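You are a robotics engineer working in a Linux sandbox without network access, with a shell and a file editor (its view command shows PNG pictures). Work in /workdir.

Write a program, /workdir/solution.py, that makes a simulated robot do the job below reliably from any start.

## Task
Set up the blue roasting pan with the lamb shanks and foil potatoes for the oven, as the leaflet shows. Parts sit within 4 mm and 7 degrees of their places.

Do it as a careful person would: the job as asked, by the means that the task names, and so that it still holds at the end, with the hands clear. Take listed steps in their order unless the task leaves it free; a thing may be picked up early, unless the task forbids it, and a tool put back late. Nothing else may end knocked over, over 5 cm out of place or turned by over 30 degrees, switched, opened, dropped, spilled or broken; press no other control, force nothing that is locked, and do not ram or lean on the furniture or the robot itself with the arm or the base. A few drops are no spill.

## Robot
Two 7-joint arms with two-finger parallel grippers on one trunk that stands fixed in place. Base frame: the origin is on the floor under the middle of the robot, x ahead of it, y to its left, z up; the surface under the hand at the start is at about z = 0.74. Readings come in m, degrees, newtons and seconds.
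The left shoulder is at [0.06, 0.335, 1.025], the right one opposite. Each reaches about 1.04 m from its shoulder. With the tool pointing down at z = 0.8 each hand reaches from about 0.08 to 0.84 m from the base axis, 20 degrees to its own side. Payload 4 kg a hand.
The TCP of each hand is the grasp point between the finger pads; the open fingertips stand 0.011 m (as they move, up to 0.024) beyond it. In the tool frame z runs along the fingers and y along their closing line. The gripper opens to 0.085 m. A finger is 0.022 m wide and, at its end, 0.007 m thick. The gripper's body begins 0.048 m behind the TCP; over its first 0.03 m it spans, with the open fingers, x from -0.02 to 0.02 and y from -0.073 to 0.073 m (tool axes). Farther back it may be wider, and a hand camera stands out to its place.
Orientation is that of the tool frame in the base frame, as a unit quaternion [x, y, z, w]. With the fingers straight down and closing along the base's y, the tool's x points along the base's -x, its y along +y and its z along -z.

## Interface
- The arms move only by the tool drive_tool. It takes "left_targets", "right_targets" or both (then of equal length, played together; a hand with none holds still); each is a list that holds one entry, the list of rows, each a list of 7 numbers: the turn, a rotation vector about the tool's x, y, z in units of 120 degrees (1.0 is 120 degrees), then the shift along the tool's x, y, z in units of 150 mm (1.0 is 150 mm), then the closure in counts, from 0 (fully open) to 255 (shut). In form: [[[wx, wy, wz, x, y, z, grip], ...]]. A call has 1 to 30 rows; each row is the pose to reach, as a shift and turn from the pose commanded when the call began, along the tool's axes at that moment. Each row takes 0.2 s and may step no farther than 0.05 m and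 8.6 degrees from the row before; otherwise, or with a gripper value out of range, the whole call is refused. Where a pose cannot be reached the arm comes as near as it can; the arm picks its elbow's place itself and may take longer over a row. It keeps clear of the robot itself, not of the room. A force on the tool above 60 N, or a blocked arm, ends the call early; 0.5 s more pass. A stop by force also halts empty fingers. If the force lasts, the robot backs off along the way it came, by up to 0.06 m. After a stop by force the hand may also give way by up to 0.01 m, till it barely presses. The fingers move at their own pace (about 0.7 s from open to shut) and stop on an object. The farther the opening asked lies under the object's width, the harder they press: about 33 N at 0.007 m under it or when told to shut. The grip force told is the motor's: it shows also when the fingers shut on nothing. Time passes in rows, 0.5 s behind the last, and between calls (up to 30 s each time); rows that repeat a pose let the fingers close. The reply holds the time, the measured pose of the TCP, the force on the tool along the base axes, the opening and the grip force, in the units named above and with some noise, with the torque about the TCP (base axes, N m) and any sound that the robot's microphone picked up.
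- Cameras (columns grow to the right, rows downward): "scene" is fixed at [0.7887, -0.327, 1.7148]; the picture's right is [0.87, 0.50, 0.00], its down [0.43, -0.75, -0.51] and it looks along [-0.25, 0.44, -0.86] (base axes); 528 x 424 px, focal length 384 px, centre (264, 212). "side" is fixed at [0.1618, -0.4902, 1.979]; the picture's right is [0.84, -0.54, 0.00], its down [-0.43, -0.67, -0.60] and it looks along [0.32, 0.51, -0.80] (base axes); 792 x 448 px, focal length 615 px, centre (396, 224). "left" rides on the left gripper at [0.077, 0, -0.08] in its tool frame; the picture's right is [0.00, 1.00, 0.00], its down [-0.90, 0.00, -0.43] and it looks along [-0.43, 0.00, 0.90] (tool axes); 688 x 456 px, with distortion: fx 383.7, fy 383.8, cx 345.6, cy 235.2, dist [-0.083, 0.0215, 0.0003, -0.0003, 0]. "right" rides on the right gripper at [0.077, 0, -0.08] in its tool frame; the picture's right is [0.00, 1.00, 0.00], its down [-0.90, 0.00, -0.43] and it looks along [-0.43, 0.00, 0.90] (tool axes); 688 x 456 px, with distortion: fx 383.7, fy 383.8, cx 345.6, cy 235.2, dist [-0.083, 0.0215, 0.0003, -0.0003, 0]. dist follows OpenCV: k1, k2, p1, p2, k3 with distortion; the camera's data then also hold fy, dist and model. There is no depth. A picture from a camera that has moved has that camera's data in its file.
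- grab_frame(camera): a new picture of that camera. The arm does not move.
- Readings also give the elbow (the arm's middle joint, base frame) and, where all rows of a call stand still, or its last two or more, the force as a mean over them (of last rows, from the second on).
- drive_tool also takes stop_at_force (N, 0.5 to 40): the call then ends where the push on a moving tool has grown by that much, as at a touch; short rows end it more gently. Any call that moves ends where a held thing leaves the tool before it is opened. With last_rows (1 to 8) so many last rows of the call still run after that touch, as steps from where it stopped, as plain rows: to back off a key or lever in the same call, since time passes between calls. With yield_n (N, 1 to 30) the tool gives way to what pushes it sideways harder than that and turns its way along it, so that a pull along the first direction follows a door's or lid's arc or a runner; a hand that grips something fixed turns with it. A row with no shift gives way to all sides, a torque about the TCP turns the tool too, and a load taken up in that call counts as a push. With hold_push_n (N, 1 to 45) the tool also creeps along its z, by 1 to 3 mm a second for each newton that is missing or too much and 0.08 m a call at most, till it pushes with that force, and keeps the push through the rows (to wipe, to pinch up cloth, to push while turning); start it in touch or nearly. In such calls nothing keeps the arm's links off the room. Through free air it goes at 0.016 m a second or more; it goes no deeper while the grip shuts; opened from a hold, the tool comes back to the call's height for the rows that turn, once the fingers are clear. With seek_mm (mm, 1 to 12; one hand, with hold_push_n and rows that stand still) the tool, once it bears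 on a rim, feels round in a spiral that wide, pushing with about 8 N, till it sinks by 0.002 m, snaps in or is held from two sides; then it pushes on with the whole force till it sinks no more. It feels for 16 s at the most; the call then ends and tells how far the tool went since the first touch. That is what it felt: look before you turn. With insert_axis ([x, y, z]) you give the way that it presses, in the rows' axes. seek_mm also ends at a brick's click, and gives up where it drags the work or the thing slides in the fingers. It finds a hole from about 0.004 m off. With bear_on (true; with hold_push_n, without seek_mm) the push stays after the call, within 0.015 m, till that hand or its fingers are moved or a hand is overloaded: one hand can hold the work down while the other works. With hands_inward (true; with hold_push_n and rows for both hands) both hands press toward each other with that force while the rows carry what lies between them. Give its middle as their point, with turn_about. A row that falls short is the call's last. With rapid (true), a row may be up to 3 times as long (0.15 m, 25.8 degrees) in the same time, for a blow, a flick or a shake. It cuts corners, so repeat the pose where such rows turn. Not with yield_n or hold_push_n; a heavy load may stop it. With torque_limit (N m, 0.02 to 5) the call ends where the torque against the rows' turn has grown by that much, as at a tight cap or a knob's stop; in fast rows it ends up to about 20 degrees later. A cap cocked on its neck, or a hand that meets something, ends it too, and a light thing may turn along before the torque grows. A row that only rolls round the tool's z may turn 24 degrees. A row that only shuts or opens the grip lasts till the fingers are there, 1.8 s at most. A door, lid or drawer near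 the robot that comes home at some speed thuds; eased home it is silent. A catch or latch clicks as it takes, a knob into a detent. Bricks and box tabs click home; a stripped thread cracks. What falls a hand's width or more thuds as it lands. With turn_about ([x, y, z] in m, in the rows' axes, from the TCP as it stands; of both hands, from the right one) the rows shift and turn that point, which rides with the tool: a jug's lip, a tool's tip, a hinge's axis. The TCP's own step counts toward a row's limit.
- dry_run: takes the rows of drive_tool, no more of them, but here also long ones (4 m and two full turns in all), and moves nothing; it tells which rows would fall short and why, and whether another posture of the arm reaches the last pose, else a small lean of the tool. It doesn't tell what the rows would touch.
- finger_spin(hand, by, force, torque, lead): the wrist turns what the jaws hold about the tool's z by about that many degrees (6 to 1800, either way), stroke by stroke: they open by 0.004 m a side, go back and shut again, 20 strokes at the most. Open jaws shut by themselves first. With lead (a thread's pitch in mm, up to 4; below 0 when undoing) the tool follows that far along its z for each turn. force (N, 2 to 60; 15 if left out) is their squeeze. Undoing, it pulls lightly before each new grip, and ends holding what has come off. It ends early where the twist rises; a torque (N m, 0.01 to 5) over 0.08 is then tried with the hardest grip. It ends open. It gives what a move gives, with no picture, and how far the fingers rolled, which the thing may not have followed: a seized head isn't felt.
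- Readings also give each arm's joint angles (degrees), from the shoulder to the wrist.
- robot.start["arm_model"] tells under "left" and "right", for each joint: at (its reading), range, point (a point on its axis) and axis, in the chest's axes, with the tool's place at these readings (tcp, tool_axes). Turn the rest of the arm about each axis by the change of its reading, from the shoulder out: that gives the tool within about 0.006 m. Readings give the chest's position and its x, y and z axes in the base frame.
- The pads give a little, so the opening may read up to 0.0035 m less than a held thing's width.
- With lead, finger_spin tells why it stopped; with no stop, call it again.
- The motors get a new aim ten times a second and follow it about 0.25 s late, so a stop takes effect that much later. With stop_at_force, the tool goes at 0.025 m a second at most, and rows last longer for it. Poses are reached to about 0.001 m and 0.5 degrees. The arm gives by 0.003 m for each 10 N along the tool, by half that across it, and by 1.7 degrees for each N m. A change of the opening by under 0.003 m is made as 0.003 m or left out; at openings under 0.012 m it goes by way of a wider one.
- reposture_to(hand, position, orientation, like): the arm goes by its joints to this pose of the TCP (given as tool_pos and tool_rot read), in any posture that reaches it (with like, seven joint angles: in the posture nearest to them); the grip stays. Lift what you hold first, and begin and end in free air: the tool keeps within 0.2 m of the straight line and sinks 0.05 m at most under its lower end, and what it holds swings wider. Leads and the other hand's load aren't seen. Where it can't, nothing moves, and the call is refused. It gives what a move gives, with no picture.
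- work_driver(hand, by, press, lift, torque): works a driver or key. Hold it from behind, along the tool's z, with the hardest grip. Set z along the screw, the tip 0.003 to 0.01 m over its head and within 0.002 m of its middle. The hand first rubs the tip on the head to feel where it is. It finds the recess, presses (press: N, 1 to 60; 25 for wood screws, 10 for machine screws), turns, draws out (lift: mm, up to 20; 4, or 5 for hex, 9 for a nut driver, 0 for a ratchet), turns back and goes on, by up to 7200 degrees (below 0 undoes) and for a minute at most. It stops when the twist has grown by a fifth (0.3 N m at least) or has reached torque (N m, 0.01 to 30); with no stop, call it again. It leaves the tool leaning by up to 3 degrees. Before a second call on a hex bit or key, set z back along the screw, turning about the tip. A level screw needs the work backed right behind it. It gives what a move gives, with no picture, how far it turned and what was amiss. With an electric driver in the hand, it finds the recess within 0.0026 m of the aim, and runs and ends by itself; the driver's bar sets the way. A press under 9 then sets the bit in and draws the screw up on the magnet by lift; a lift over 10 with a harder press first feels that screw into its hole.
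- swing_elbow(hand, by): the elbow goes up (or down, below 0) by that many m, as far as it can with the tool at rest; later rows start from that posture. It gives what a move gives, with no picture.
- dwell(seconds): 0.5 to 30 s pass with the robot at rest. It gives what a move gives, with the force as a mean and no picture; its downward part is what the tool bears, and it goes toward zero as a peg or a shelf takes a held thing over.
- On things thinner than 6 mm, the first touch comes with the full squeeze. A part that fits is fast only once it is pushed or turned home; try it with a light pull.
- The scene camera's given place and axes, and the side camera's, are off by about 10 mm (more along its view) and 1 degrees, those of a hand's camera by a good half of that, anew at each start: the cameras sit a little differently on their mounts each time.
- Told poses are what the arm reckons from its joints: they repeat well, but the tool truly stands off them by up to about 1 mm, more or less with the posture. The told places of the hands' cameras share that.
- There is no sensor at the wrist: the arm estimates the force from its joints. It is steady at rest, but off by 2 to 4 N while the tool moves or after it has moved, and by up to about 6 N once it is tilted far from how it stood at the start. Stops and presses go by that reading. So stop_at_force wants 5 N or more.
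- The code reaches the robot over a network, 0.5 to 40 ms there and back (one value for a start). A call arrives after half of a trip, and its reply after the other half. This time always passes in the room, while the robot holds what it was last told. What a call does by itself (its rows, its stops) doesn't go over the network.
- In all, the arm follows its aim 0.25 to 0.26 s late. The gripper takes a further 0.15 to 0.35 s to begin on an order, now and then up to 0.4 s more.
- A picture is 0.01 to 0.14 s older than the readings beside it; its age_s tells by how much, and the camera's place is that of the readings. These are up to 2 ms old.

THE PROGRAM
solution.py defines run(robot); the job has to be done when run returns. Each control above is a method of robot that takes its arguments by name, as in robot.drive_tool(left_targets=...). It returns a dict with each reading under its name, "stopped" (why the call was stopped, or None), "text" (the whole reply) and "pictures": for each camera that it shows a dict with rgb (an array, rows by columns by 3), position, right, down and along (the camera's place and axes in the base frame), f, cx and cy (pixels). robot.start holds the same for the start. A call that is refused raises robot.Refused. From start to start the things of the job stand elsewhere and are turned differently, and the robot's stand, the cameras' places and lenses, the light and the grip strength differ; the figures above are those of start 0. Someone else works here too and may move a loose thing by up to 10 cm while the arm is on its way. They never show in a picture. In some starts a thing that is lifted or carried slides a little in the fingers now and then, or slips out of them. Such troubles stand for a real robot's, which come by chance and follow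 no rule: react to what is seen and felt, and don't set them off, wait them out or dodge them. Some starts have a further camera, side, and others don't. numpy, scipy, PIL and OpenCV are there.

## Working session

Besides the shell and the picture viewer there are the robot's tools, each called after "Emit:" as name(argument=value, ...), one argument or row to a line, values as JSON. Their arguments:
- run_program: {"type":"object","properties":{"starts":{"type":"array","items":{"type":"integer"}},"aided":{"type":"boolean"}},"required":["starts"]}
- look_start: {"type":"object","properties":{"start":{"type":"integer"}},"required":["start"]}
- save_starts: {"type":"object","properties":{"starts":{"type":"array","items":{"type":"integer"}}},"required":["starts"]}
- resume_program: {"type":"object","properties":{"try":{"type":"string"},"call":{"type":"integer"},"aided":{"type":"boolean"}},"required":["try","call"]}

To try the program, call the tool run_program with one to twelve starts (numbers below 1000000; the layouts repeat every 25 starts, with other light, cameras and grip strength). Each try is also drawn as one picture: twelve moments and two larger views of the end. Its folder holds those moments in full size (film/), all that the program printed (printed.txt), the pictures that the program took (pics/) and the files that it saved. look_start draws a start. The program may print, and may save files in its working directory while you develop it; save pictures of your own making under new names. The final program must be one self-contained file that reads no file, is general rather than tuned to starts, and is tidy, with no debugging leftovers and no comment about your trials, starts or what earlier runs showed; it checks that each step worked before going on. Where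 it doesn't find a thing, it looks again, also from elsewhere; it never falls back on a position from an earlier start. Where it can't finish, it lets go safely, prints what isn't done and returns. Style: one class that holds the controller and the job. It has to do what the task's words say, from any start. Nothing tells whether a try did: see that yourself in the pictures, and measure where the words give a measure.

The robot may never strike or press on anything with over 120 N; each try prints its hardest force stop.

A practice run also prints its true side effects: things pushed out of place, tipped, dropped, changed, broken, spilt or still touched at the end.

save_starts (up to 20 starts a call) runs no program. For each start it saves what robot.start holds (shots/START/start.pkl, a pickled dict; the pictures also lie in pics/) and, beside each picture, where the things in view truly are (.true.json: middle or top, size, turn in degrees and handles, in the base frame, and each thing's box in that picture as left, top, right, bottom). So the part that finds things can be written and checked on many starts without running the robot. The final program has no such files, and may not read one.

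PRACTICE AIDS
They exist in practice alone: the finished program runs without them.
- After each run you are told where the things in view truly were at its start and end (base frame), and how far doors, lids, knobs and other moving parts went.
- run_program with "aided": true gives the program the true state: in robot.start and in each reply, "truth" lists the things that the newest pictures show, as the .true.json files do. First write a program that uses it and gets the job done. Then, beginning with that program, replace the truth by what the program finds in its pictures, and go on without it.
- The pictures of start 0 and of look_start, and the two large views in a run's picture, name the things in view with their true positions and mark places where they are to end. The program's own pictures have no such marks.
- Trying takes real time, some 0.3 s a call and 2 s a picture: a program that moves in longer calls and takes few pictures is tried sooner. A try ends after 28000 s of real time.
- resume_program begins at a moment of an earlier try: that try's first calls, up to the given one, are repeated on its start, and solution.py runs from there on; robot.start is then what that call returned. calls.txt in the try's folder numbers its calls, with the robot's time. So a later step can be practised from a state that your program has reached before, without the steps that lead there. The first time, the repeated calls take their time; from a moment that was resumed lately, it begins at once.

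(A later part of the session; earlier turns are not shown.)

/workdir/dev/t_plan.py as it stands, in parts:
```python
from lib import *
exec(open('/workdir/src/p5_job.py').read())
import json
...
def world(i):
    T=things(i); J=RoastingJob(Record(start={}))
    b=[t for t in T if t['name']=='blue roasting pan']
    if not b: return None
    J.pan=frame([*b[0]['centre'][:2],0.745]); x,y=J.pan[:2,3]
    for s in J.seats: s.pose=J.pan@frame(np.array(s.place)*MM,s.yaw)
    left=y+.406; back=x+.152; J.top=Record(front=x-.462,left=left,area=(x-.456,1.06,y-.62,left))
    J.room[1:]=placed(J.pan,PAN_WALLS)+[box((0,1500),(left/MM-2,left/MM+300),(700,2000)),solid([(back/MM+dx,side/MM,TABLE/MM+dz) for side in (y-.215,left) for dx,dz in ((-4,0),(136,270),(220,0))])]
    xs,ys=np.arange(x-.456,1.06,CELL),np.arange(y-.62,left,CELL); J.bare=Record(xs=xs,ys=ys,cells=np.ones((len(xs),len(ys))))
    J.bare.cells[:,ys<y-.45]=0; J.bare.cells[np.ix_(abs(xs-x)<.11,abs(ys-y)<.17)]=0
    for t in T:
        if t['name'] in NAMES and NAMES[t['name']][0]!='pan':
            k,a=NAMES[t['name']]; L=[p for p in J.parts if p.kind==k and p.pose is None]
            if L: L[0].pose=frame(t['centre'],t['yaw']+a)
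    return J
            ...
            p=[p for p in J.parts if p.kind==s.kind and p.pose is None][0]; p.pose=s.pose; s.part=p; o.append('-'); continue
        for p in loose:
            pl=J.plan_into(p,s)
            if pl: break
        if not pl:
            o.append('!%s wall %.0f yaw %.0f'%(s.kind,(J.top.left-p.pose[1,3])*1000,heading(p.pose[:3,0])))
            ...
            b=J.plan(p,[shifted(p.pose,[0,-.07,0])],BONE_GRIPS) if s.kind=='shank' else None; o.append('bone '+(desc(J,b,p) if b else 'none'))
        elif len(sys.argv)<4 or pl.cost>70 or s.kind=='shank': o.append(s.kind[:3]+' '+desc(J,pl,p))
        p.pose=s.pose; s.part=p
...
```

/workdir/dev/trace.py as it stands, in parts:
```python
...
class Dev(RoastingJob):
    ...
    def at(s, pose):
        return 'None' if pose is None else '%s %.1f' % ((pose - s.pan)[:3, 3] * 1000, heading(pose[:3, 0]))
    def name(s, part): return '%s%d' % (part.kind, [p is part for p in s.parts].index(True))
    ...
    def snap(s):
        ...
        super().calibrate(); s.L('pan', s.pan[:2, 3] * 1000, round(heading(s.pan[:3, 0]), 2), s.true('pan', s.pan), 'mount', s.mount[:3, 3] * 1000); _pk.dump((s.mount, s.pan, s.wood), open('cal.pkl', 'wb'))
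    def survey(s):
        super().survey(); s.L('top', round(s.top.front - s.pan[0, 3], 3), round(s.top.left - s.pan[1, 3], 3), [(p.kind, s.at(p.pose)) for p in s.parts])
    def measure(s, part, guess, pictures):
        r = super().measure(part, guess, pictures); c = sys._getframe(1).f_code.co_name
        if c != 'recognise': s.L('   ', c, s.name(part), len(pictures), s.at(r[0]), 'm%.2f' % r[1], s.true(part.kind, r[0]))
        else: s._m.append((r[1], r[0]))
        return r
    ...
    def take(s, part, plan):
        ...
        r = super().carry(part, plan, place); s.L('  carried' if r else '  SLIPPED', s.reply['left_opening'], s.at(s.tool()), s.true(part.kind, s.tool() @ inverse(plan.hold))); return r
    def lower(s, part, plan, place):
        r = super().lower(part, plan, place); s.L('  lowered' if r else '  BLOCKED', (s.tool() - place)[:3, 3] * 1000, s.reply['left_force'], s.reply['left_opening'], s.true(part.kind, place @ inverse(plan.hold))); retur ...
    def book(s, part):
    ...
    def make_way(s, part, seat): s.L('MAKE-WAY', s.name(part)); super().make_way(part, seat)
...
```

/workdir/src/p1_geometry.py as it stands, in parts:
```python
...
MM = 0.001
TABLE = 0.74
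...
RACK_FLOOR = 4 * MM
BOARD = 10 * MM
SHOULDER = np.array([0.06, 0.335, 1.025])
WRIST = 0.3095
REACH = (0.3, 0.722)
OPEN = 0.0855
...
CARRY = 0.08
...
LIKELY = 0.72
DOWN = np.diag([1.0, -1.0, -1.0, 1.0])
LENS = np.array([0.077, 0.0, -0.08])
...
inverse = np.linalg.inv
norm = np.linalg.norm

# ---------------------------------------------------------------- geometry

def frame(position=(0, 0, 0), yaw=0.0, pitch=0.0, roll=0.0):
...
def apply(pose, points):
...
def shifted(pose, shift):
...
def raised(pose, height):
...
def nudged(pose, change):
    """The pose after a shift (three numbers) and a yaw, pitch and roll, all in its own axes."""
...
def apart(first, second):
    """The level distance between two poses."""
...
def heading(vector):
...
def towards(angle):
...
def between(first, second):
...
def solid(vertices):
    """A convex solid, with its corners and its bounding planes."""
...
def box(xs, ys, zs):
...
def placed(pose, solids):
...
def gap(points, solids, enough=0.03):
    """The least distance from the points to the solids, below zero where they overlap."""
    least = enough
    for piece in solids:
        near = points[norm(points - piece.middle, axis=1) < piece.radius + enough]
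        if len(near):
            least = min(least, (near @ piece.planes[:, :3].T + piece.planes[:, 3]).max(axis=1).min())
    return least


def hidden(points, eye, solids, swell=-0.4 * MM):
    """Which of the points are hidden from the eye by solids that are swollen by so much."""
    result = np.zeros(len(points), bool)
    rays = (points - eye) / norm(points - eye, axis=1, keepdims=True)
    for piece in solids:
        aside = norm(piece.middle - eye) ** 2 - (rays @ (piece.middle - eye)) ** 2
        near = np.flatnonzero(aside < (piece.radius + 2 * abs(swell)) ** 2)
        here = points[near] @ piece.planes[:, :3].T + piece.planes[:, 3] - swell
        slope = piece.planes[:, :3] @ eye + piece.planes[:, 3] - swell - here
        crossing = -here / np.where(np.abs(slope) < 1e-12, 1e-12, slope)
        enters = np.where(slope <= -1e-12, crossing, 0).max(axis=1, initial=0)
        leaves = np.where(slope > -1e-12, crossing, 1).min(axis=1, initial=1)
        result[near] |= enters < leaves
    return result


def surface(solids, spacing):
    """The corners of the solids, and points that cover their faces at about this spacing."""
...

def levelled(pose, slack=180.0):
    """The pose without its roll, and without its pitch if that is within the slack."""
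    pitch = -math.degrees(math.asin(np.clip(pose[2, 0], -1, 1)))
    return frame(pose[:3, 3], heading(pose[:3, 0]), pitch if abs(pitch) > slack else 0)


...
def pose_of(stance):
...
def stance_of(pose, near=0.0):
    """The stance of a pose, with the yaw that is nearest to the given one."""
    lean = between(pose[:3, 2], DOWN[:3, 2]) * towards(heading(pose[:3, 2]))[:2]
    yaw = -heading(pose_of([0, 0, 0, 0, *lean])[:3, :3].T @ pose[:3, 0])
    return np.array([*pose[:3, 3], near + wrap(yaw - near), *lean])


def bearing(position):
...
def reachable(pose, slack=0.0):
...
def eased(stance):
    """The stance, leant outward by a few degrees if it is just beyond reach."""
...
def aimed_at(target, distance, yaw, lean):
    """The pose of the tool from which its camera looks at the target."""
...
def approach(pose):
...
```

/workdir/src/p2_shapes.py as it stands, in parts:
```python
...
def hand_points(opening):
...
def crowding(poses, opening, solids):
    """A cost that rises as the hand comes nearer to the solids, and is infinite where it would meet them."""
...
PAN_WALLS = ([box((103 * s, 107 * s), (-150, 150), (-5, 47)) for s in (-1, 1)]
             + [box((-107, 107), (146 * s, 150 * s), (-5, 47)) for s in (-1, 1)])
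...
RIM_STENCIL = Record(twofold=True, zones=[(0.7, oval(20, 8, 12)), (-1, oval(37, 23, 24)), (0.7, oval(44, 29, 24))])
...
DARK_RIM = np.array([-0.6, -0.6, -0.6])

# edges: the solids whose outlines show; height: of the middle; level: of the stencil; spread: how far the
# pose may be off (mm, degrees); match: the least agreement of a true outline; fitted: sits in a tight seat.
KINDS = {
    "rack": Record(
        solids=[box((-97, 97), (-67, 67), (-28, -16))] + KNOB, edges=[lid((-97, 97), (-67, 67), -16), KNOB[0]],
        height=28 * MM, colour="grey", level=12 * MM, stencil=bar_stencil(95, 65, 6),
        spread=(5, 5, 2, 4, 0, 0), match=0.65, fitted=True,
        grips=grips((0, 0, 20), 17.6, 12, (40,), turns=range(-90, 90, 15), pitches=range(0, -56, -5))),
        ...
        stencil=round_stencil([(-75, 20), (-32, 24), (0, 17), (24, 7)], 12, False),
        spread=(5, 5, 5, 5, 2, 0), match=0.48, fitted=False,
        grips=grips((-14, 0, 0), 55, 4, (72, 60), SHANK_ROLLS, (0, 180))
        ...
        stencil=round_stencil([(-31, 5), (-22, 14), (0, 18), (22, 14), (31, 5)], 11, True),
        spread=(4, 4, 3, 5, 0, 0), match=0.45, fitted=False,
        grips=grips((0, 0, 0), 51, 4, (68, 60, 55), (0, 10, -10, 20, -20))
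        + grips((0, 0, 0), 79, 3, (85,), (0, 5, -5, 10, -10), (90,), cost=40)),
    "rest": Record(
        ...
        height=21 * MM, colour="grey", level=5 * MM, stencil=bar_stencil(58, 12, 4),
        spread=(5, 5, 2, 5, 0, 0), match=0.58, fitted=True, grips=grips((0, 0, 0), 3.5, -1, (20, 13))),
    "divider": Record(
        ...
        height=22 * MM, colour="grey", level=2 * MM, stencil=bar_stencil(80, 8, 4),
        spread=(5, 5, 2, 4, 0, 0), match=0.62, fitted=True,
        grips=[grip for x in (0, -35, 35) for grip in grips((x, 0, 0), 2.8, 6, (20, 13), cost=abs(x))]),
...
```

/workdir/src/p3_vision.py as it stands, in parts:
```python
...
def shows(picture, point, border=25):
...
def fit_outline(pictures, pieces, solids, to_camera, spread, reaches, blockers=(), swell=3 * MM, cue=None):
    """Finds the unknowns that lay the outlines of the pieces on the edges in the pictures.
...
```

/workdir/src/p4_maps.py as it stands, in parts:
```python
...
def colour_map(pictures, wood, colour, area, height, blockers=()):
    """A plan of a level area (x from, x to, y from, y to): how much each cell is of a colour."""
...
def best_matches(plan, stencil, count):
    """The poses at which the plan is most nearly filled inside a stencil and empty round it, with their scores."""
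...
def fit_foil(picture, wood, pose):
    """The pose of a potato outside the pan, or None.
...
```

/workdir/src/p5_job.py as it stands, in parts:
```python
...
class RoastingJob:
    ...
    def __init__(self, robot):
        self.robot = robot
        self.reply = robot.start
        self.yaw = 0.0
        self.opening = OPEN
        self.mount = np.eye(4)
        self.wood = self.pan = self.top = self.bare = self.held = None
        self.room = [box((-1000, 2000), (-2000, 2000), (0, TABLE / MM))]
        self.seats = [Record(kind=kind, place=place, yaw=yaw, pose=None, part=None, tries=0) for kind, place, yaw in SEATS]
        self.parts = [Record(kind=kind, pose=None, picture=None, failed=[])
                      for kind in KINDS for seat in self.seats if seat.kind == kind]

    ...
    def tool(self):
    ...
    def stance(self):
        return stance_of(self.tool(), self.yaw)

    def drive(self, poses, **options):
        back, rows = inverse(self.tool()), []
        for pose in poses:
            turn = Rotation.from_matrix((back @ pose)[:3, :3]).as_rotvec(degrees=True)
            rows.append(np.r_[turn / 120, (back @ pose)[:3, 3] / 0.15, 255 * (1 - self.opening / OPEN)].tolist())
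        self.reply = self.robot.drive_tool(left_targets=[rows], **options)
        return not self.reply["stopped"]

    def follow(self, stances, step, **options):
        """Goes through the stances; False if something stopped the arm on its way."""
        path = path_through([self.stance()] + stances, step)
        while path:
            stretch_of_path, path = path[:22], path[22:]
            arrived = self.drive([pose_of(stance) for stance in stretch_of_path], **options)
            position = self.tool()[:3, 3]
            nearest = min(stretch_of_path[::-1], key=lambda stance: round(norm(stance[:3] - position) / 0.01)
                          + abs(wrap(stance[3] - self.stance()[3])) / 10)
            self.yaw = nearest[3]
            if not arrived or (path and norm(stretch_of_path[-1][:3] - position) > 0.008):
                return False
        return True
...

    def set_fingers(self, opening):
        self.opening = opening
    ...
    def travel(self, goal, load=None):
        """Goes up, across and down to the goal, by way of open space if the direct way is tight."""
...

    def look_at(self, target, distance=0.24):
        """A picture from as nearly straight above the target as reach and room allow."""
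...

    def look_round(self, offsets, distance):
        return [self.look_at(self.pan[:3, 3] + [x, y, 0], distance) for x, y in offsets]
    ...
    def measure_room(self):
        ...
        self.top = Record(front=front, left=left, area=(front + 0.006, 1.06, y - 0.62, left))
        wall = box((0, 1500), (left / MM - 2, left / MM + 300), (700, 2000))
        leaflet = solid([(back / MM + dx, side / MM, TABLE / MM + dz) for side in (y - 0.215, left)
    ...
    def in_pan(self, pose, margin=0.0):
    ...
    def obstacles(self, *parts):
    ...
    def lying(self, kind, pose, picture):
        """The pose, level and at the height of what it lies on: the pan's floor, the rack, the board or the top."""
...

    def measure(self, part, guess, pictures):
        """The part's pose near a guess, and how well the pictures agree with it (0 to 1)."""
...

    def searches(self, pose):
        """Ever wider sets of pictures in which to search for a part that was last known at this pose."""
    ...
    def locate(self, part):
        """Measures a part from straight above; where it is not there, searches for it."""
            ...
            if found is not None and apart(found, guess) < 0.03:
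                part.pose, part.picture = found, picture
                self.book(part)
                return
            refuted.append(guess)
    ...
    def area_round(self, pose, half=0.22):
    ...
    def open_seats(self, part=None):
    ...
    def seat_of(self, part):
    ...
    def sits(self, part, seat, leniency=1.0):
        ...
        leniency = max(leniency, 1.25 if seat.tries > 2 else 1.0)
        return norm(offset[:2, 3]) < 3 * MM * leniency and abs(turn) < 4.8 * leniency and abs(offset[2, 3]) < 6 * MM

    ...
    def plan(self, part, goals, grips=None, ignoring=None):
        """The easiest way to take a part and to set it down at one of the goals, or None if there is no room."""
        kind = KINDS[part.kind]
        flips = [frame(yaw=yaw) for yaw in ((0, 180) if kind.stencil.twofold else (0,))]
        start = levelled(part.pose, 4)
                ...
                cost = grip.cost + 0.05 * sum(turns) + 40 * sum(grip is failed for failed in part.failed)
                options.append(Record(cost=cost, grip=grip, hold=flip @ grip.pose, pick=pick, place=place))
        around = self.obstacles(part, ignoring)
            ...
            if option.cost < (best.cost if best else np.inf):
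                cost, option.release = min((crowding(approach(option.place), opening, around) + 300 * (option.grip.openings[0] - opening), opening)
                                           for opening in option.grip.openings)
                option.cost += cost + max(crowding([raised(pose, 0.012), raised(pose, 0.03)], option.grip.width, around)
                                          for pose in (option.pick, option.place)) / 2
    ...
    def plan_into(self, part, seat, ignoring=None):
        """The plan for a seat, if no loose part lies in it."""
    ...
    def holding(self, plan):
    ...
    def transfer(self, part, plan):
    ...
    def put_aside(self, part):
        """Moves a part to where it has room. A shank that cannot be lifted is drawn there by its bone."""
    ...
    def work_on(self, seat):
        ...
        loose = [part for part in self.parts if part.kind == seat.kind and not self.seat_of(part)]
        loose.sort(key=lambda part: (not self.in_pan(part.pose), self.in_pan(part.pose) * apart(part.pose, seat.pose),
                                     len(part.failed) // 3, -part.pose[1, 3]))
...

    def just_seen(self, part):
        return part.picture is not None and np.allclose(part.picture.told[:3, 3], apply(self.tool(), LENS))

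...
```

View /workdir/view/a.png

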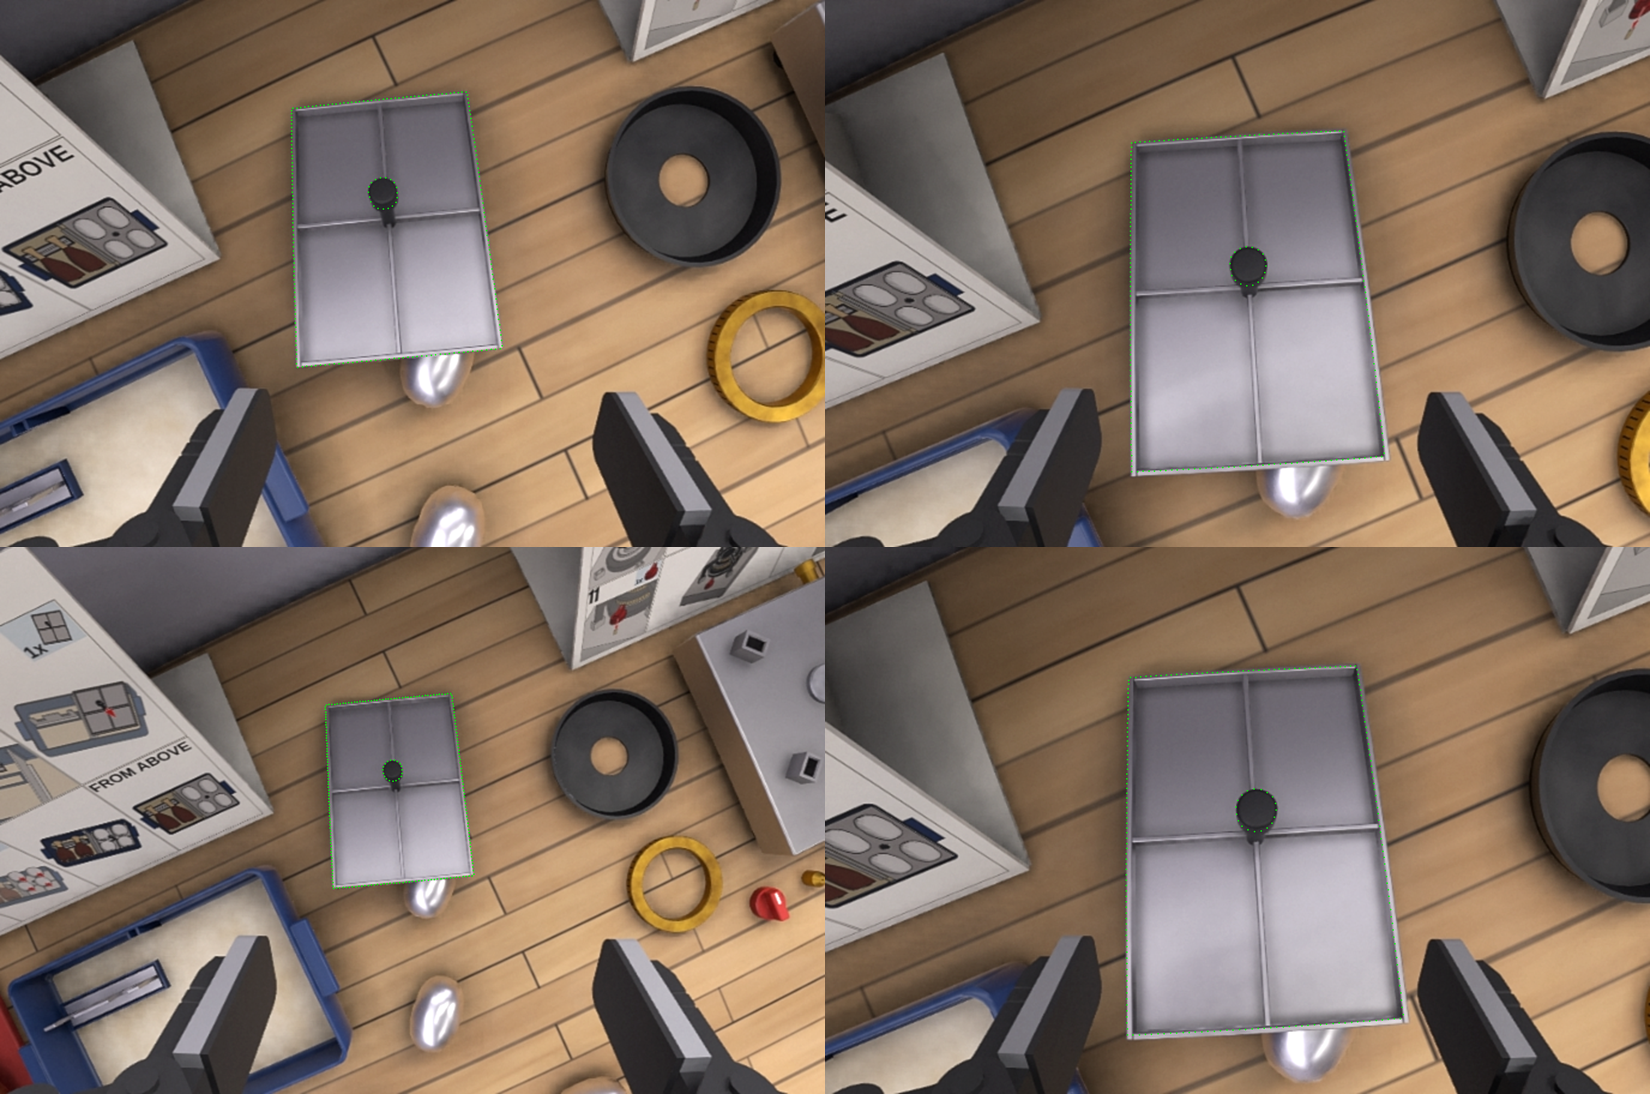

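```bash
cd /workdir; python3 - <<'E'
def sub(p,*pairs):
    s=open(p).read()
    for a,b in pairs:
        if isinstance(a,tuple):
            i=s.index(a[0]); j=s.index(a[1],i); s=s[:i]+b+s[j:]
        else:
            assert a in s,a
            s=s.replace(a,b)
    open(p,'w').write(s)
open('/workdir/dev/sub.py','w').write('''def sub(p,*pairs):
    p='/workdir/src/'+[f for f in __import__('os').listdir('/workdir/src') if f.startswith(p)][0] if '/' not in p else p
    s=open(p).read()
    for a,b in pairs:
        if isinstance(a,tuple):
            i=s.index(a[0]); j=s.index(a[1],i); s=s[:i]+b+s[j:]
        else:
            assert a in s,a
            s=s.replace(a,b)
    open(p,'w').write(s)
''')
sub('src/p1_geometry.py',
(("    least = enough\n","def hidden("),'''    least, low, high = enough, points.min(axis=0) - enough, points.max(axis=0) + enough
    for piece in solids:
        if (piece.middle + piece.radius > low).all() and (piece.middle - piece.radius < high).all():
            inside = (points > piece.corners.min(axis=0) - least) & (points < piece.corners.max(axis=0) + least)
            near = points[inside.all(axis=1)]
            least = (near @ piece.planes[:, :3].T + piece.planes[:, 3]).max(axis=1).min(initial=least)
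    return least


'''),
(("def levelled(","# ------"),'''def tilt(pose):
    return between(pose[:3, 2], UP)


def levelled(pose, slack=180.0):
    """The pose set level, unless it is tilted by more than the slack."""
    return pose if tilt(pose) > slack else frame(pose[:3, 3], heading(pose[:3, 0]))


'''),
("DOWN = np.diag","UP = np.array([0.0, 0.0, 1.0])\nDOWN = np.diag"),
("between(pose[:3, 2], DOWN[:3, 2])","between(pose[:3, 2], -UP)"),
("BOARD = 10 * MM\n","BOARD = 10 * MM\nWALL_GAP = 13 * MM\n"))
sub('src/p2_shapes.py',
("spread=(5, 5, 2, 4, 0, 0), match=0.65","spread=(5, 5, 2, 4, 0, 0), tumbled=(8, 8, 14, 4, 10, 10), match=0.7"),
("spread=(5, 5, 5, 5, 2, 0),","spread=(5, 5, 5, 5, 2, 0), tumbled=(8, 8, 12, 6, 12, 0),"),
("spread=(4, 4, 3, 5, 0, 0),","spread=(4, 4, 3, 5, 0, 0), tumbled=(5, 5, 10, 8, 10, 0),"),
("spread=(5, 5, 2, 5, 0, 0), match=0.58, fitted=True, grips","spread=(5, 5, 2, 5, 0, 0), tumbled=(6, 6, 12, 5, 12, 14), match=0.62, fitted=True,\n        grips"),
("spread=(5, 5, 2, 4, 0, 0), match=0.62","spread=(5, 5, 2, 4, 0, 0), tumbled=(6, 6, 14, 4, 10, 14), match=0.62"),
("(90,), cost=40)","(90,), cost=80)"),
("""# edges: the solids whose outlines show; height: of the middle; level: of the stencil; spread: how far the
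# pose may be off (mm, degrees); match: the least agreement of a true outline; fitted: sits in a tight seat.""",
"""# edges: the solids whose outlines show; height: of the middle; level: of the stencil; spread, tumbled: how far
# the pose may be off (mm, degrees) if it lies flat and if not; match: the least agreement of a true outline;
# fitted: whether its seat holds it in place."""))
sub('src/p5_job.py',
("        self.yaw = 0.0\n",""),
("self.wood = self.pan = self.top = self.bare = self.held = None","self.overview = []\n        self.wood = self.pan = self.top = self.bare = self.held = None"),
("        return stance_of(self.tool(), self.yaw)\n",'''        """The tool's stance, with the yaw counted as the wrist is wound."""
        return stance_of(self.tool(), bearing(self.tool()[:3, 3]) - self.reply["left_joint angles"][6])
'''),
(("        while path:\n","    def set_fingers"),'''        for first in range(0, len(path), 22):
            if not self.drive([pose_of(stance) for stance in path[first:first + 22]], **options):
                return False
        return True

    def move(self, goal, step=0.02, **options):
        return self.follow([eased(stance_of(goal, self.stance()[3]))], step, **options)

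'''),
(("        wall = box(","    def survey"),'''        wall = box((0, 1500), ((left + WALL_GAP) / MM, 2000), (700, 2000))
        leaflet, far_corner = (solid([(back / MM + dx, side / MM, TABLE / MM + dz) for side in sides
                                      for dx, dz in ((-4, 0), (136, 270), (220, 0))])
                               for sides in ((y - 0.215, left), (y - 1.0, y - 0.51)))
        self.room[1:] = placed(self.pan, PAN_WALLS) + [wall, leaflet, far_corner]

'''),
(("    def measure(self","    def searches"),'''    def measure(self, part, guess, pictures, tumbled=False):
        """The part's pose near a guess, and how well the pictures agree with it (0 to 1)."""
        kind, foil = KINDS[part.kind], part.kind == "potato"
        if foil and not self.in_pan(guess):
            pose = None if tumbled else fit_foil(pictures[0], self.wood, guess)
            return (guess, 0.0) if pose is None else (pose, 0.9)
        spread = np.array(kind.tumbled if tumbled else kind.spread) * [MM, MM, MM, 1, 1, 1]
        fit = fit_outline(pictures, kind.edges, kind.solids, lambda u, picture: inverse(picture.pose) @ nudged(guess, u),
                          spread, (36, 22, 12, 6) if tumbled else (14, 6), self.obstacles(part)[1:],
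                          cue=DARK_RIM if foil else None)
        return nudged(guess, fit.unknowns), fit.match * min(1.0, fit.share / 0.35)

    def seeds(self, part, pictures, area, guess):
        """Rough poses at which the part may be: where its colour and shape show, at the guess, in a seat nearby."""
        kind, blockers = KINDS[part.kind], self.obstacles(part)[1:]
        plan = colour_map(pictures, self.wood, kind.colour, area, TABLE + kind.level, blockers)
        seeds = best_matches(plan, kind.stencil, 5)
        if guess is not None:
            seeds += [(guess, 0)] + [(seat.pose, 0) for seat in self.open_seats(part) if apart(seat.pose, guess) < 0.1]
            if part.kind == "potato" and self.in_pan(guess, 0.05):
                plan = colour_map(pictures, self.wood, "bright", self.area_round(self.pan, 0.15), plan.height, blockers)
                seeds += [(pose, 0) for pose, _ in best_matches(plan, RIM_STENCIL, 8) if self.in_pan(pose)]
        return seeds

    def recognise(self, part, pictures, area, certainty, guess=None, refuted=()):
        """The pose in the area at which the pictures show the part best, or None if none has that certainty.

        A part that does not lie flat anywhere is tried as having tumbled on to something.
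        """
        kind, blockers, finds = KINDS[part.kind], self.obstacles(part)[1:], []

        def attempt(seed, showing, score=0.0, tumbled=False):
            pose, match = self.measure(part, seed, showing, tumbled)
            if part.kind == "potato" and not self.in_pan(pose):
                match = max(match * (1 + 0.1 * score), 0.44 * score)
            if gap(pose[None, :3, 3], blockers) > 8 * MM and sum(apart(pose, place) < 0.02 for place in refuted) < 2:
                merit = match - 0.07 * tumbled - (0 if guess is None else min(apart(pose, guess), 0.1))
                finds.append(Record(pose=pose, match=match, merit=merit, seed=seed, showing=showing))
                finds.sort(key=lambda find: -find.merit)

        for seed, score in self.seeds(part, pictures, area, guess):
            showing = sorted((picture for picture in pictures if shows(picture, seed[:3, 3])),
                             key=lambda picture: apart(picture.pose, seed))[:2]
            if showing:
                attempt(self.lying(part.kind, seed, showing[0]), showing, score)
                if seed is guess:
                    attempt(seed, showing, tumbled=tilt(seed) > 4)
        if finds and finds[0].match < kind.match + 0.12:
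            for find, rise in itertools.product(finds[:4], (0.012, 0.04)):
                sight = find.showing[0].pose[:3, 3] - find.seed[:3, 3]
                attempt(shifted(find.seed, sight * rise / sight[2]), find.showing, tumbled=True)
        return finds[0].pose if finds and finds[0].match > certainty * kind.match else None

'''),
("                part.pose, part.picture = found, picture\n",'''                if tilt(found) > 4 or abs(found - self.lying(part.kind, found, picture))[2, 3] > 6 * MM:
                    found = self.measure(part, found, [picture, self.look_at(found[:3, 3], 0.22, -25)], True)[0]
                part.pose, part.picture = found, picture
'''),
(("    def look_at","    def look_round"),'''    def look_at(self, target, distance=0.24, slant=0):
        """A picture from straight above the target, or at a slant, as nearly as reach and room allow."""
        options = itertools.product((0, 30, -30, 60, -60, 90, -90), range(-30, 41, 10), range(-30, 31, 10))
        for turn, *more in sorted(options, key=lambda option: norm(option[1:]) + 0.12 * abs(option[0])):
            yaw = bearing(target) + turn
            pose = aimed_at(target, distance, yaw, 25 * towards(yaw)[:2] + slant * towards(yaw + 90)[:2] + more)
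            if reachable(pose) and gap(apply(pose, hand_points(OPEN)), self.room) > 0.025:
                self.opening = OPEN
                self.travel(pose)
                break
        return self.snap()

'''),
("self.look_at(found[:3, 3], 0.22, -25)","self.look_at(found[:3, 3], 0.24, 25)"),
("and abs(turn) < 4.8 * leniency and abs(offset[2, 3]) < 6 * MM","and max(abs(turn), tilt(offset)) < 4.8 * leniency and abs(offset[2, 3]) < 5 * MM"),
("options.append(Record(cost=cost, grip=grip, hold=flip @ grip.pose, pick=pick, place=place))","options.append(Record(cost=cost, grip=grip, hold=flip @ grip.pose, pick=pick, place=place, goal=goal))"),
(("                cost, option.release = min(","                option.cost += cost + max"),'''                after = around + placed(option.goal, kind.solids)
                cost, option.release = min((crowding(approach(option.place), opening, after), opening)
                                           for opening in option.grip.openings)
'''),
(("        kind = KINDS[part.kind]\n        height = TABLE + CARRY","    def lower"),'''        load = apply(inverse(plan.hold), surface(KINDS[part.kind].solids, 12 * MM))

        def lifted(pose):
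            return raised(pose, max(0, TABLE + CARRY - apply(pose, load)[:, 2].min()))

        for _ in range(3):
            arrived = self.move(lifted(self.tool())) and self.holding(plan) and self.travel(lifted(place), load)
            if arrived or not self.holding(plan):
                break
        return arrived and self.holding(plan)

'''),
(("        loose.sort(key","    def just_seen"),'''        part = min(loose, key=lambda part: (not self.in_pan(part.pose), apart(part.pose, seat.pose)))
        if len(loose) > 1 and not self.in_pan(part.pose):
            part = self.easiest(loose, seat)
        if not self.just_seen(part):
            self.locate(part)
        if self.seat_of(part) or (KINDS[part.kind].fitted and tilt(part.pose) > 6 and self.put_aside(part)):
            return
        plan = self.plan_into(part, seat)
        if plan:
            self.transfer(part, plan)
            self.locate(part)
        else:
            self.make_way(part, seat)

    def easiest(self, parts, seat):
        """The part to take next: the one nearest to the wall, unless another is much easier to take."""
        parts = sorted(parts, key=lambda part: -part.pose[1, 3])
        costs = []
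        for part in parts:
            plan = self.plan_into(part, seat)
            costs.append(plan.cost if plan else 1000 + 100 * len(part.failed) + part.pose[1, 3])
            if costs[-1] < 130:
                break
        return parts[np.argmin(costs)]

'''),
("        return part.picture is not None and np.allclose(part.picture.told[:3, 3], apply(self.tool(), LENS))","        return self.last_seen is part"),
("                self.book(part)\n","                self.last_seen = part\n                self.book(part)\n"),
("self.bare = self.held = None","self.bare = self.held = self.last_seen = None"),
("        back, rows = inverse(self.tool()), []\n","        back, rows = inverse(self.tool()), []\n        self.last_seen = None\n"),
)
sub('/workdir/dev/trace.py',("def measure(s, part, guess, pictures):\n        r = super().measure(part, guess, pictures)","def measure(s, part, guess, pictures, tumbled=False):\n        r = super().measure(part, guess, pictures, tumbled)"),
("if c != 'recognise':","if c != 'attempt':"),("'%s %.1f' % ((pose - s.pan)[:3, 3] * 1000, heading(pose[:3, 0]))","'%s %.1f%s' % ((pose - s.pan)[:3, 3] * 1000, heading(pose[:3, 0]), ' T%.0f' % tilt(pose) if 2 < tilt(pose) < 120 else '')"))
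sub('/workdir/dev/t_plan.py',("(left/MM-2,left/MM+300)","(left/MM+13,left/MM+300)"),(("        for p in loose:\n","        if not pl:"),"        p=J.easiest(loose,s); pl=J.plan_into(p,s)\n"),("pl.cost>70","pl.cost>110"))
E
cd dev; python3 t_plan.py 0 9; python3 t_plan.py 4 6 7 10 12 13 15 16 17 18 20 23
```

```text
0 div c5 x0 w3 o20 r20 (0,0) | res c13 x0 w4 o20 r20 (0,0) | rac c16 x0 w18 o40 r40 (35,0) | sha c66 x-14 w55 o72 r60 (10,29) | sha c63 x-4 w52 o70 r56 (0,0) | pot c68 x0 w51 o68 r55 (0,-20) | pot c67 x0 w51 o68 r55 (0,-20) | pot c41 x0 w51 o68 r55 (0,0) | pot c42 x0 w51 o68 r55 (0,0) 18s
9 div c9 x0 w3 o20 r20 (0,0) | res c10 x0 w4 o20 r20 (0,0) | rac c13 x0 w18 o40 r40 (24,6) | sha c71 x-4 w52 o70 r56 (0,20) | !shank wall 15 yaw 178 | aside none | bone c52 x41 w17 o26 r34 (0,-30) | pot c67 x0 w51 o68 r55 (0,-20) | pot c71 x0 w51 o68 r55 (0,-20) | pot c44 x0 w51 o68 r55 (0,0) | pot c41 x0 w51 o68 r55 (0,0) 17s
4 sha c55 x-14 w55 o72 r72 (0,30) | sha c88 x-4 w52 o70 r56 (10,0) 22s
6 sha c73 x-14 w55 o72 r60 (-10,29) | sha c79 x-4 w52 o70 r56 (-10,0) 21s
7 sha c69 x-4 w52 o70 r56 (0,20) | sha c140 x4 w46 o62 r51 (20,0) 23s
10 sha c120 x4 w46 o62 r51 (0,10) | sha c63 x-4 w52 o70 r56 (0,0) 18s
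12 sha c52 x-14 w55 o72 r72 (0,30) | !shank wall 38 yaw 177 | aside c31 x-14 w55 o72 r72 (0,-25) | bone c28 x41 w17 o34 r34 (0,-20) 18s
13 sha c68 x-4 w52 o70 r56 (0,20) | sha c63 x-4 w52 o70 r56 (0,0) 18s
15 sha c77 x-4 w52 o70 r56 (0,20) | sha c63 x-4 w52 o70 r56 (0,0) 19s
16 sha c51 x-14 w55 o72 r72 (0,30) | !shank wall 16 yaw 0 | aside none | bone c56 x41 w17 o34 r34 (15,38) 15s
17 sha c99 x-4 w52 o70 r56 (20,19) | sha c63 x-4 w52 o70 r56 (0,0) 17s
18 sha c119 x4 w46 o62 r51 (0,10) | sha c63 x-4 w52 o70 r56 (0,0) 14s
20 sha c56 x-14 w55 o72 r72 (0,30) | sha c63 x-4 w52 o70 r56 (0,0) 16s
23 sha c51 x-14 w55 o72 r72 (0,30) | sha c70 x-4 w52 o70 r56 (0,0) 14s
```

```bash
cd /workdir && ls && cat build.sh && wc -l src/* dev/trace.py && cat src/p1_geometry.py
```

```text
build.sh
dev
pics
runs
shots
solution.py
src
start0
view
#!/bin/bash
# build.sh            -> final program;  build.sh dev [extra.py] -> with tracing
cd /workdir; cat src/p[1-5]_*.py > solution.py
if [ "$1" = dev ]; then cat dev/trace.py $2 >> solution.py; fi
python3 -c "import ast;ast.parse(open('solution.py').read())" && wc -l solution.py
  182 src/aided1.py
  231 src/p1_geometry.py
  151 src/p2_shapes.py
  150 src/p3_vision.py
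  108 src/p4_maps.py
  555 src/p5_job.py
   59 dev/trace.py
 1436 total
"""Sets up the roasting pan as the leaflet shows: divider, bone rest, rack, two shanks, four potatoes.

The left arm does the work and measures with its hand camera, which it first calibrates on the pan.
Every thing is modelled as a few convex solids. These serve to fit its outline in the pictures, to
tell what it hides, and to keep the hand clear of it. Lengths are in metres and angles in degrees;
the shapes are written in millimetres.
"""
import functools
import itertools
import math
from types import SimpleNamespace as Record

import cv2
import numpy as np
from scipy.spatial import ConvexHull
from scipy.spatial.transform import Rotation

MM = 0.001
TABLE = 0.74
PAN_FLOOR = 5 * MM
RACK_FLOOR = 4 * MM
BOARD = 10 * MM
WALL_GAP = 13 * MM
SHOULDER = np.array([0.06, 0.335, 1.025])
WRIST = 0.3095
REACH = (0.3, 0.722)
OPEN = 0.0855
HOVER = 0.055
CARRY = 0.08
CELL = 2 * MM
LIKELY = 0.72
UP = np.array([0.0, 0.0, 1.0])
DOWN = np.diag([1.0, -1.0, -1.0, 1.0])
LENS = np.array([0.077, 0.0, -0.08])
GAZE = np.array([-0.43, 0.0, 0.903])
SURVEY = ((-0.02, 0.22), (-0.26, 0.2), (-0.26, -0.26), (0.08, -0.3))
WIDER_SURVEY = ((0.12, -0.45), (-0.2, -0.5), (-0.33, -0.1), (-0.33, 0.3), (0.08, 0.28), (0.05, 0))
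PAN_QUARTERS = ((0.04, -0.1), (-0.04, -0.1), (-0.04, 0.08), (0.04, 0.08))

inverse = np.linalg.inv
norm = np.linalg.norm


# ---------------------------------------------------------------- geometry

def frame(position=(0, 0, 0), yaw=0.0, pitch=0.0, roll=0.0):
    pose = np.eye(4)
    pose[:3, :3] = Rotation.from_euler("ZYX", [yaw, pitch, roll], degrees=True).as_matrix()
    pose[:3, 3] = position
    return pose


def apply(pose, points):
    return np.asarray(points) @ pose[:3, :3].T + pose[:3, 3]


def moved_to(pose, position):
    pose = pose.copy()
    pose[:3, 3] = position
    return pose


def shifted(pose, shift):
    return moved_to(pose, pose[:3, 3] + shift)


def raised(pose, height):
    return shifted(pose, [0, 0, height])


def nudged(pose, change):
    """The pose after a shift (three numbers) and a yaw, pitch and roll, all in its own axes."""
    return pose @ frame(change[:3], *change[3:])


def apart(first, second):
    """The level distance between two poses."""
    return norm(first[:2, 3] - second[:2, 3])


def wrap(angle, period=360.0):
    return (angle + period / 2) % period - period / 2


def heading(vector):
    return math.degrees(math.atan2(vector[1], vector[0]))


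def towards(angle):
    return np.array([math.cos(math.radians(angle)), math.sin(math.radians(angle)), 0.0])


def between(first, second):
    return math.degrees(math.acos(np.clip(first @ second, -1, 1)))


def solid(vertices):
    """A convex solid, with its corners and its bounding planes."""
    hull = ConvexHull(np.asarray(vertices, float) * MM)
    corners = hull.points[hull.vertices]
    planes = np.unique(hull.equations.round(6), axis=0)
    middle = corners.mean(axis=0)
    return Record(corners=corners, planes=planes, middle=middle, radius=norm(corners - middle, axis=1).max())


def box(xs, ys, zs):
    return solid(list(itertools.product(xs, ys, zs)))


def lathe(profile, squash=1.0, sides=24):
    """A solid turned about x from (x, radius) pairs."""
    angles = np.arange(sides) * 2 * math.pi / sides
    return solid([(x, r * math.cos(a), squash * r * math.sin(a)) for x, r in profile for a in angles])


def placed(pose, solids):
    result = []
    for piece in solids:
        normals = piece.planes[:, :3] @ pose[:3, :3].T
        planes = np.c_[normals, piece.planes[:, 3] - normals @ pose[:3, 3]]
        result.append(Record(corners=apply(pose, piece.corners), planes=planes,
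                             middle=apply(pose, piece.middle), radius=piece.radius))
    return result


def gap(points, solids, enough=0.03):
    """The least distance from the points to the solids, below zero where they overlap."""
    least, low, high = enough, points.min(axis=0) - enough, points.max(axis=0) + enough
    for piece in solids:
        if (piece.middle + piece.radius > low).all() and (piece.middle - piece.radius < high).all():
            inside = (points > piece.corners.min(axis=0) - least) & (points < piece.corners.max(axis=0) + least)
            near = points[inside.all(axis=1)]
            least = (near @ piece.planes[:, :3].T + piece.planes[:, 3]).max(axis=1).min(initial=least)
    return least


def hidden(points, eye, solids, swell=-0.4 * MM):
    """Which of the points are hidden from the eye by solids that are swollen by so much."""
    result = np.zeros(len(points), bool)
    rays = (points - eye) / norm(points - eye, axis=1, keepdims=True)
    for piece in solids:
        aside = norm(piece.middle - eye) ** 2 - (rays @ (piece.middle - eye)) ** 2
        near = np.flatnonzero(aside < (piece.radius + 2 * abs(swell)) ** 2)
        here = points[near] @ piece.planes[:, :3].T + piece.planes[:, 3] - swell
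        slope = piece.planes[:, :3] @ eye + piece.planes[:, 3] - swell - here
        crossing = -here / np.where(np.abs(slope) < 1e-12, 1e-12, slope)
        enters = np.where(slope <= -1e-12, crossing, 0).max(axis=1, initial=0)
        leaves = np.where(slope > -1e-12, crossing, 1).min(axis=1, initial=1)
        result[near] |= enters < leaves
    return result


def surface(solids, spacing):
    """The corners of the solids, and points that cover their faces at about this spacing."""
    points = []
    for piece in solids:
        for triangle in piece.corners[ConvexHull(piece.corners).simplices]:
            count = math.ceil(norm(triangle - np.roll(triangle, 1, axis=0), axis=1).max() / spacing)
            shares = [(i, j, count - i - j) for i in range(count + 1) for j in range(count + 1 - i)]
            points.append(np.array(shares) / count @ triangle)
    points = np.vstack([piece.corners for piece in solids] + points)
    return points[np.unique((points / spacing).round(), axis=0, return_index=True)[1]]


def tilt(pose):
    return between(pose[:3, 2], UP)


def levelled(pose, slack=180.0):
    """The pose set level, unless it is tilted by more than the slack."""
    return pose if tilt(pose) > slack else frame(pose[:3, 3], heading(pose[:3, 0]))


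# ---------------------------------------------------------------- the arm
# A stance is a pose of the tool as six numbers: its position, its yaw, and its tip's lean along x and y.

def pose_of(stance):
    leaning = frame(stance[:3])
    leaning[:3, :3] = Rotation.from_rotvec([stance[5], -stance[4], 0], degrees=True).as_matrix()
    return leaning @ frame(yaw=stance[3]) @ DOWN


def stance_of(pose, near=0.0):
    """The stance of a pose, with the yaw that is nearest to the given one."""
    lean = between(pose[:3, 2], -UP) * towards(heading(pose[:3, 2]))[:2]
    yaw = -heading(pose_of([0, 0, 0, 0, *lean])[:3, :3].T @ pose[:3, 0])
    return np.array([*pose[:3, 3], near + wrap(yaw - near), *lean])


def bearing(position):
    return heading(position[:3] - SHOULDER)


def stretch(pose):
    return norm(apply(pose, [0, 0, -WRIST]) - SHOULDER)


def reachable(pose, slack=0.0):
    leans_out = pose[:3, 2] @ towards(bearing(pose[:3, 3]))
    return REACH[0] < stretch(pose) < REACH[1] + slack and leans_out > -0.27


def eased(stance):
    """The stance, leant outward by a few degrees if it is just beyond reach."""
    excess = np.clip(stretch(pose_of(stance)) - REACH[1], 0, 0.03)
    return stance + np.r_[0, 0, 0, 0, math.degrees(excess / WRIST) * towards(bearing(stance))[:2]]


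def aimed_at(target, distance, yaw, lean):
    """The pose of the tool from which its camera looks at the target."""
    pose = pose_of([0, 0, 0, yaw, *lean])
    return moved_to(pose, target - apply(pose, LENS + distance * GAZE))


def approach(pose):
    return [pose @ frame([0, 0, -back]) for back in (0, 0.012, 0.025, HOVER)]


def path_through(stances, step):
    """The stances from the first to the last, in steps that one row may take."""
    path = []
    for start, end in zip(stances, stances[1:]):
        change = end - start
        rows = max(norm(change[:3]) / step, (abs(change[3]) + norm(change[4:])) / 7.5)
        path += list(np.linspace(start, end, math.ceil(rows - 0.01) + 1)[1:])
    return path or [stances[-1]]


def fingertip(opening):
    """How far the fingertips stand beyond the TCP."""
    return math.sqrt(0.05715 ** 2 - (opening / 2 - 0.0055) ** 2) - 0.0329
```

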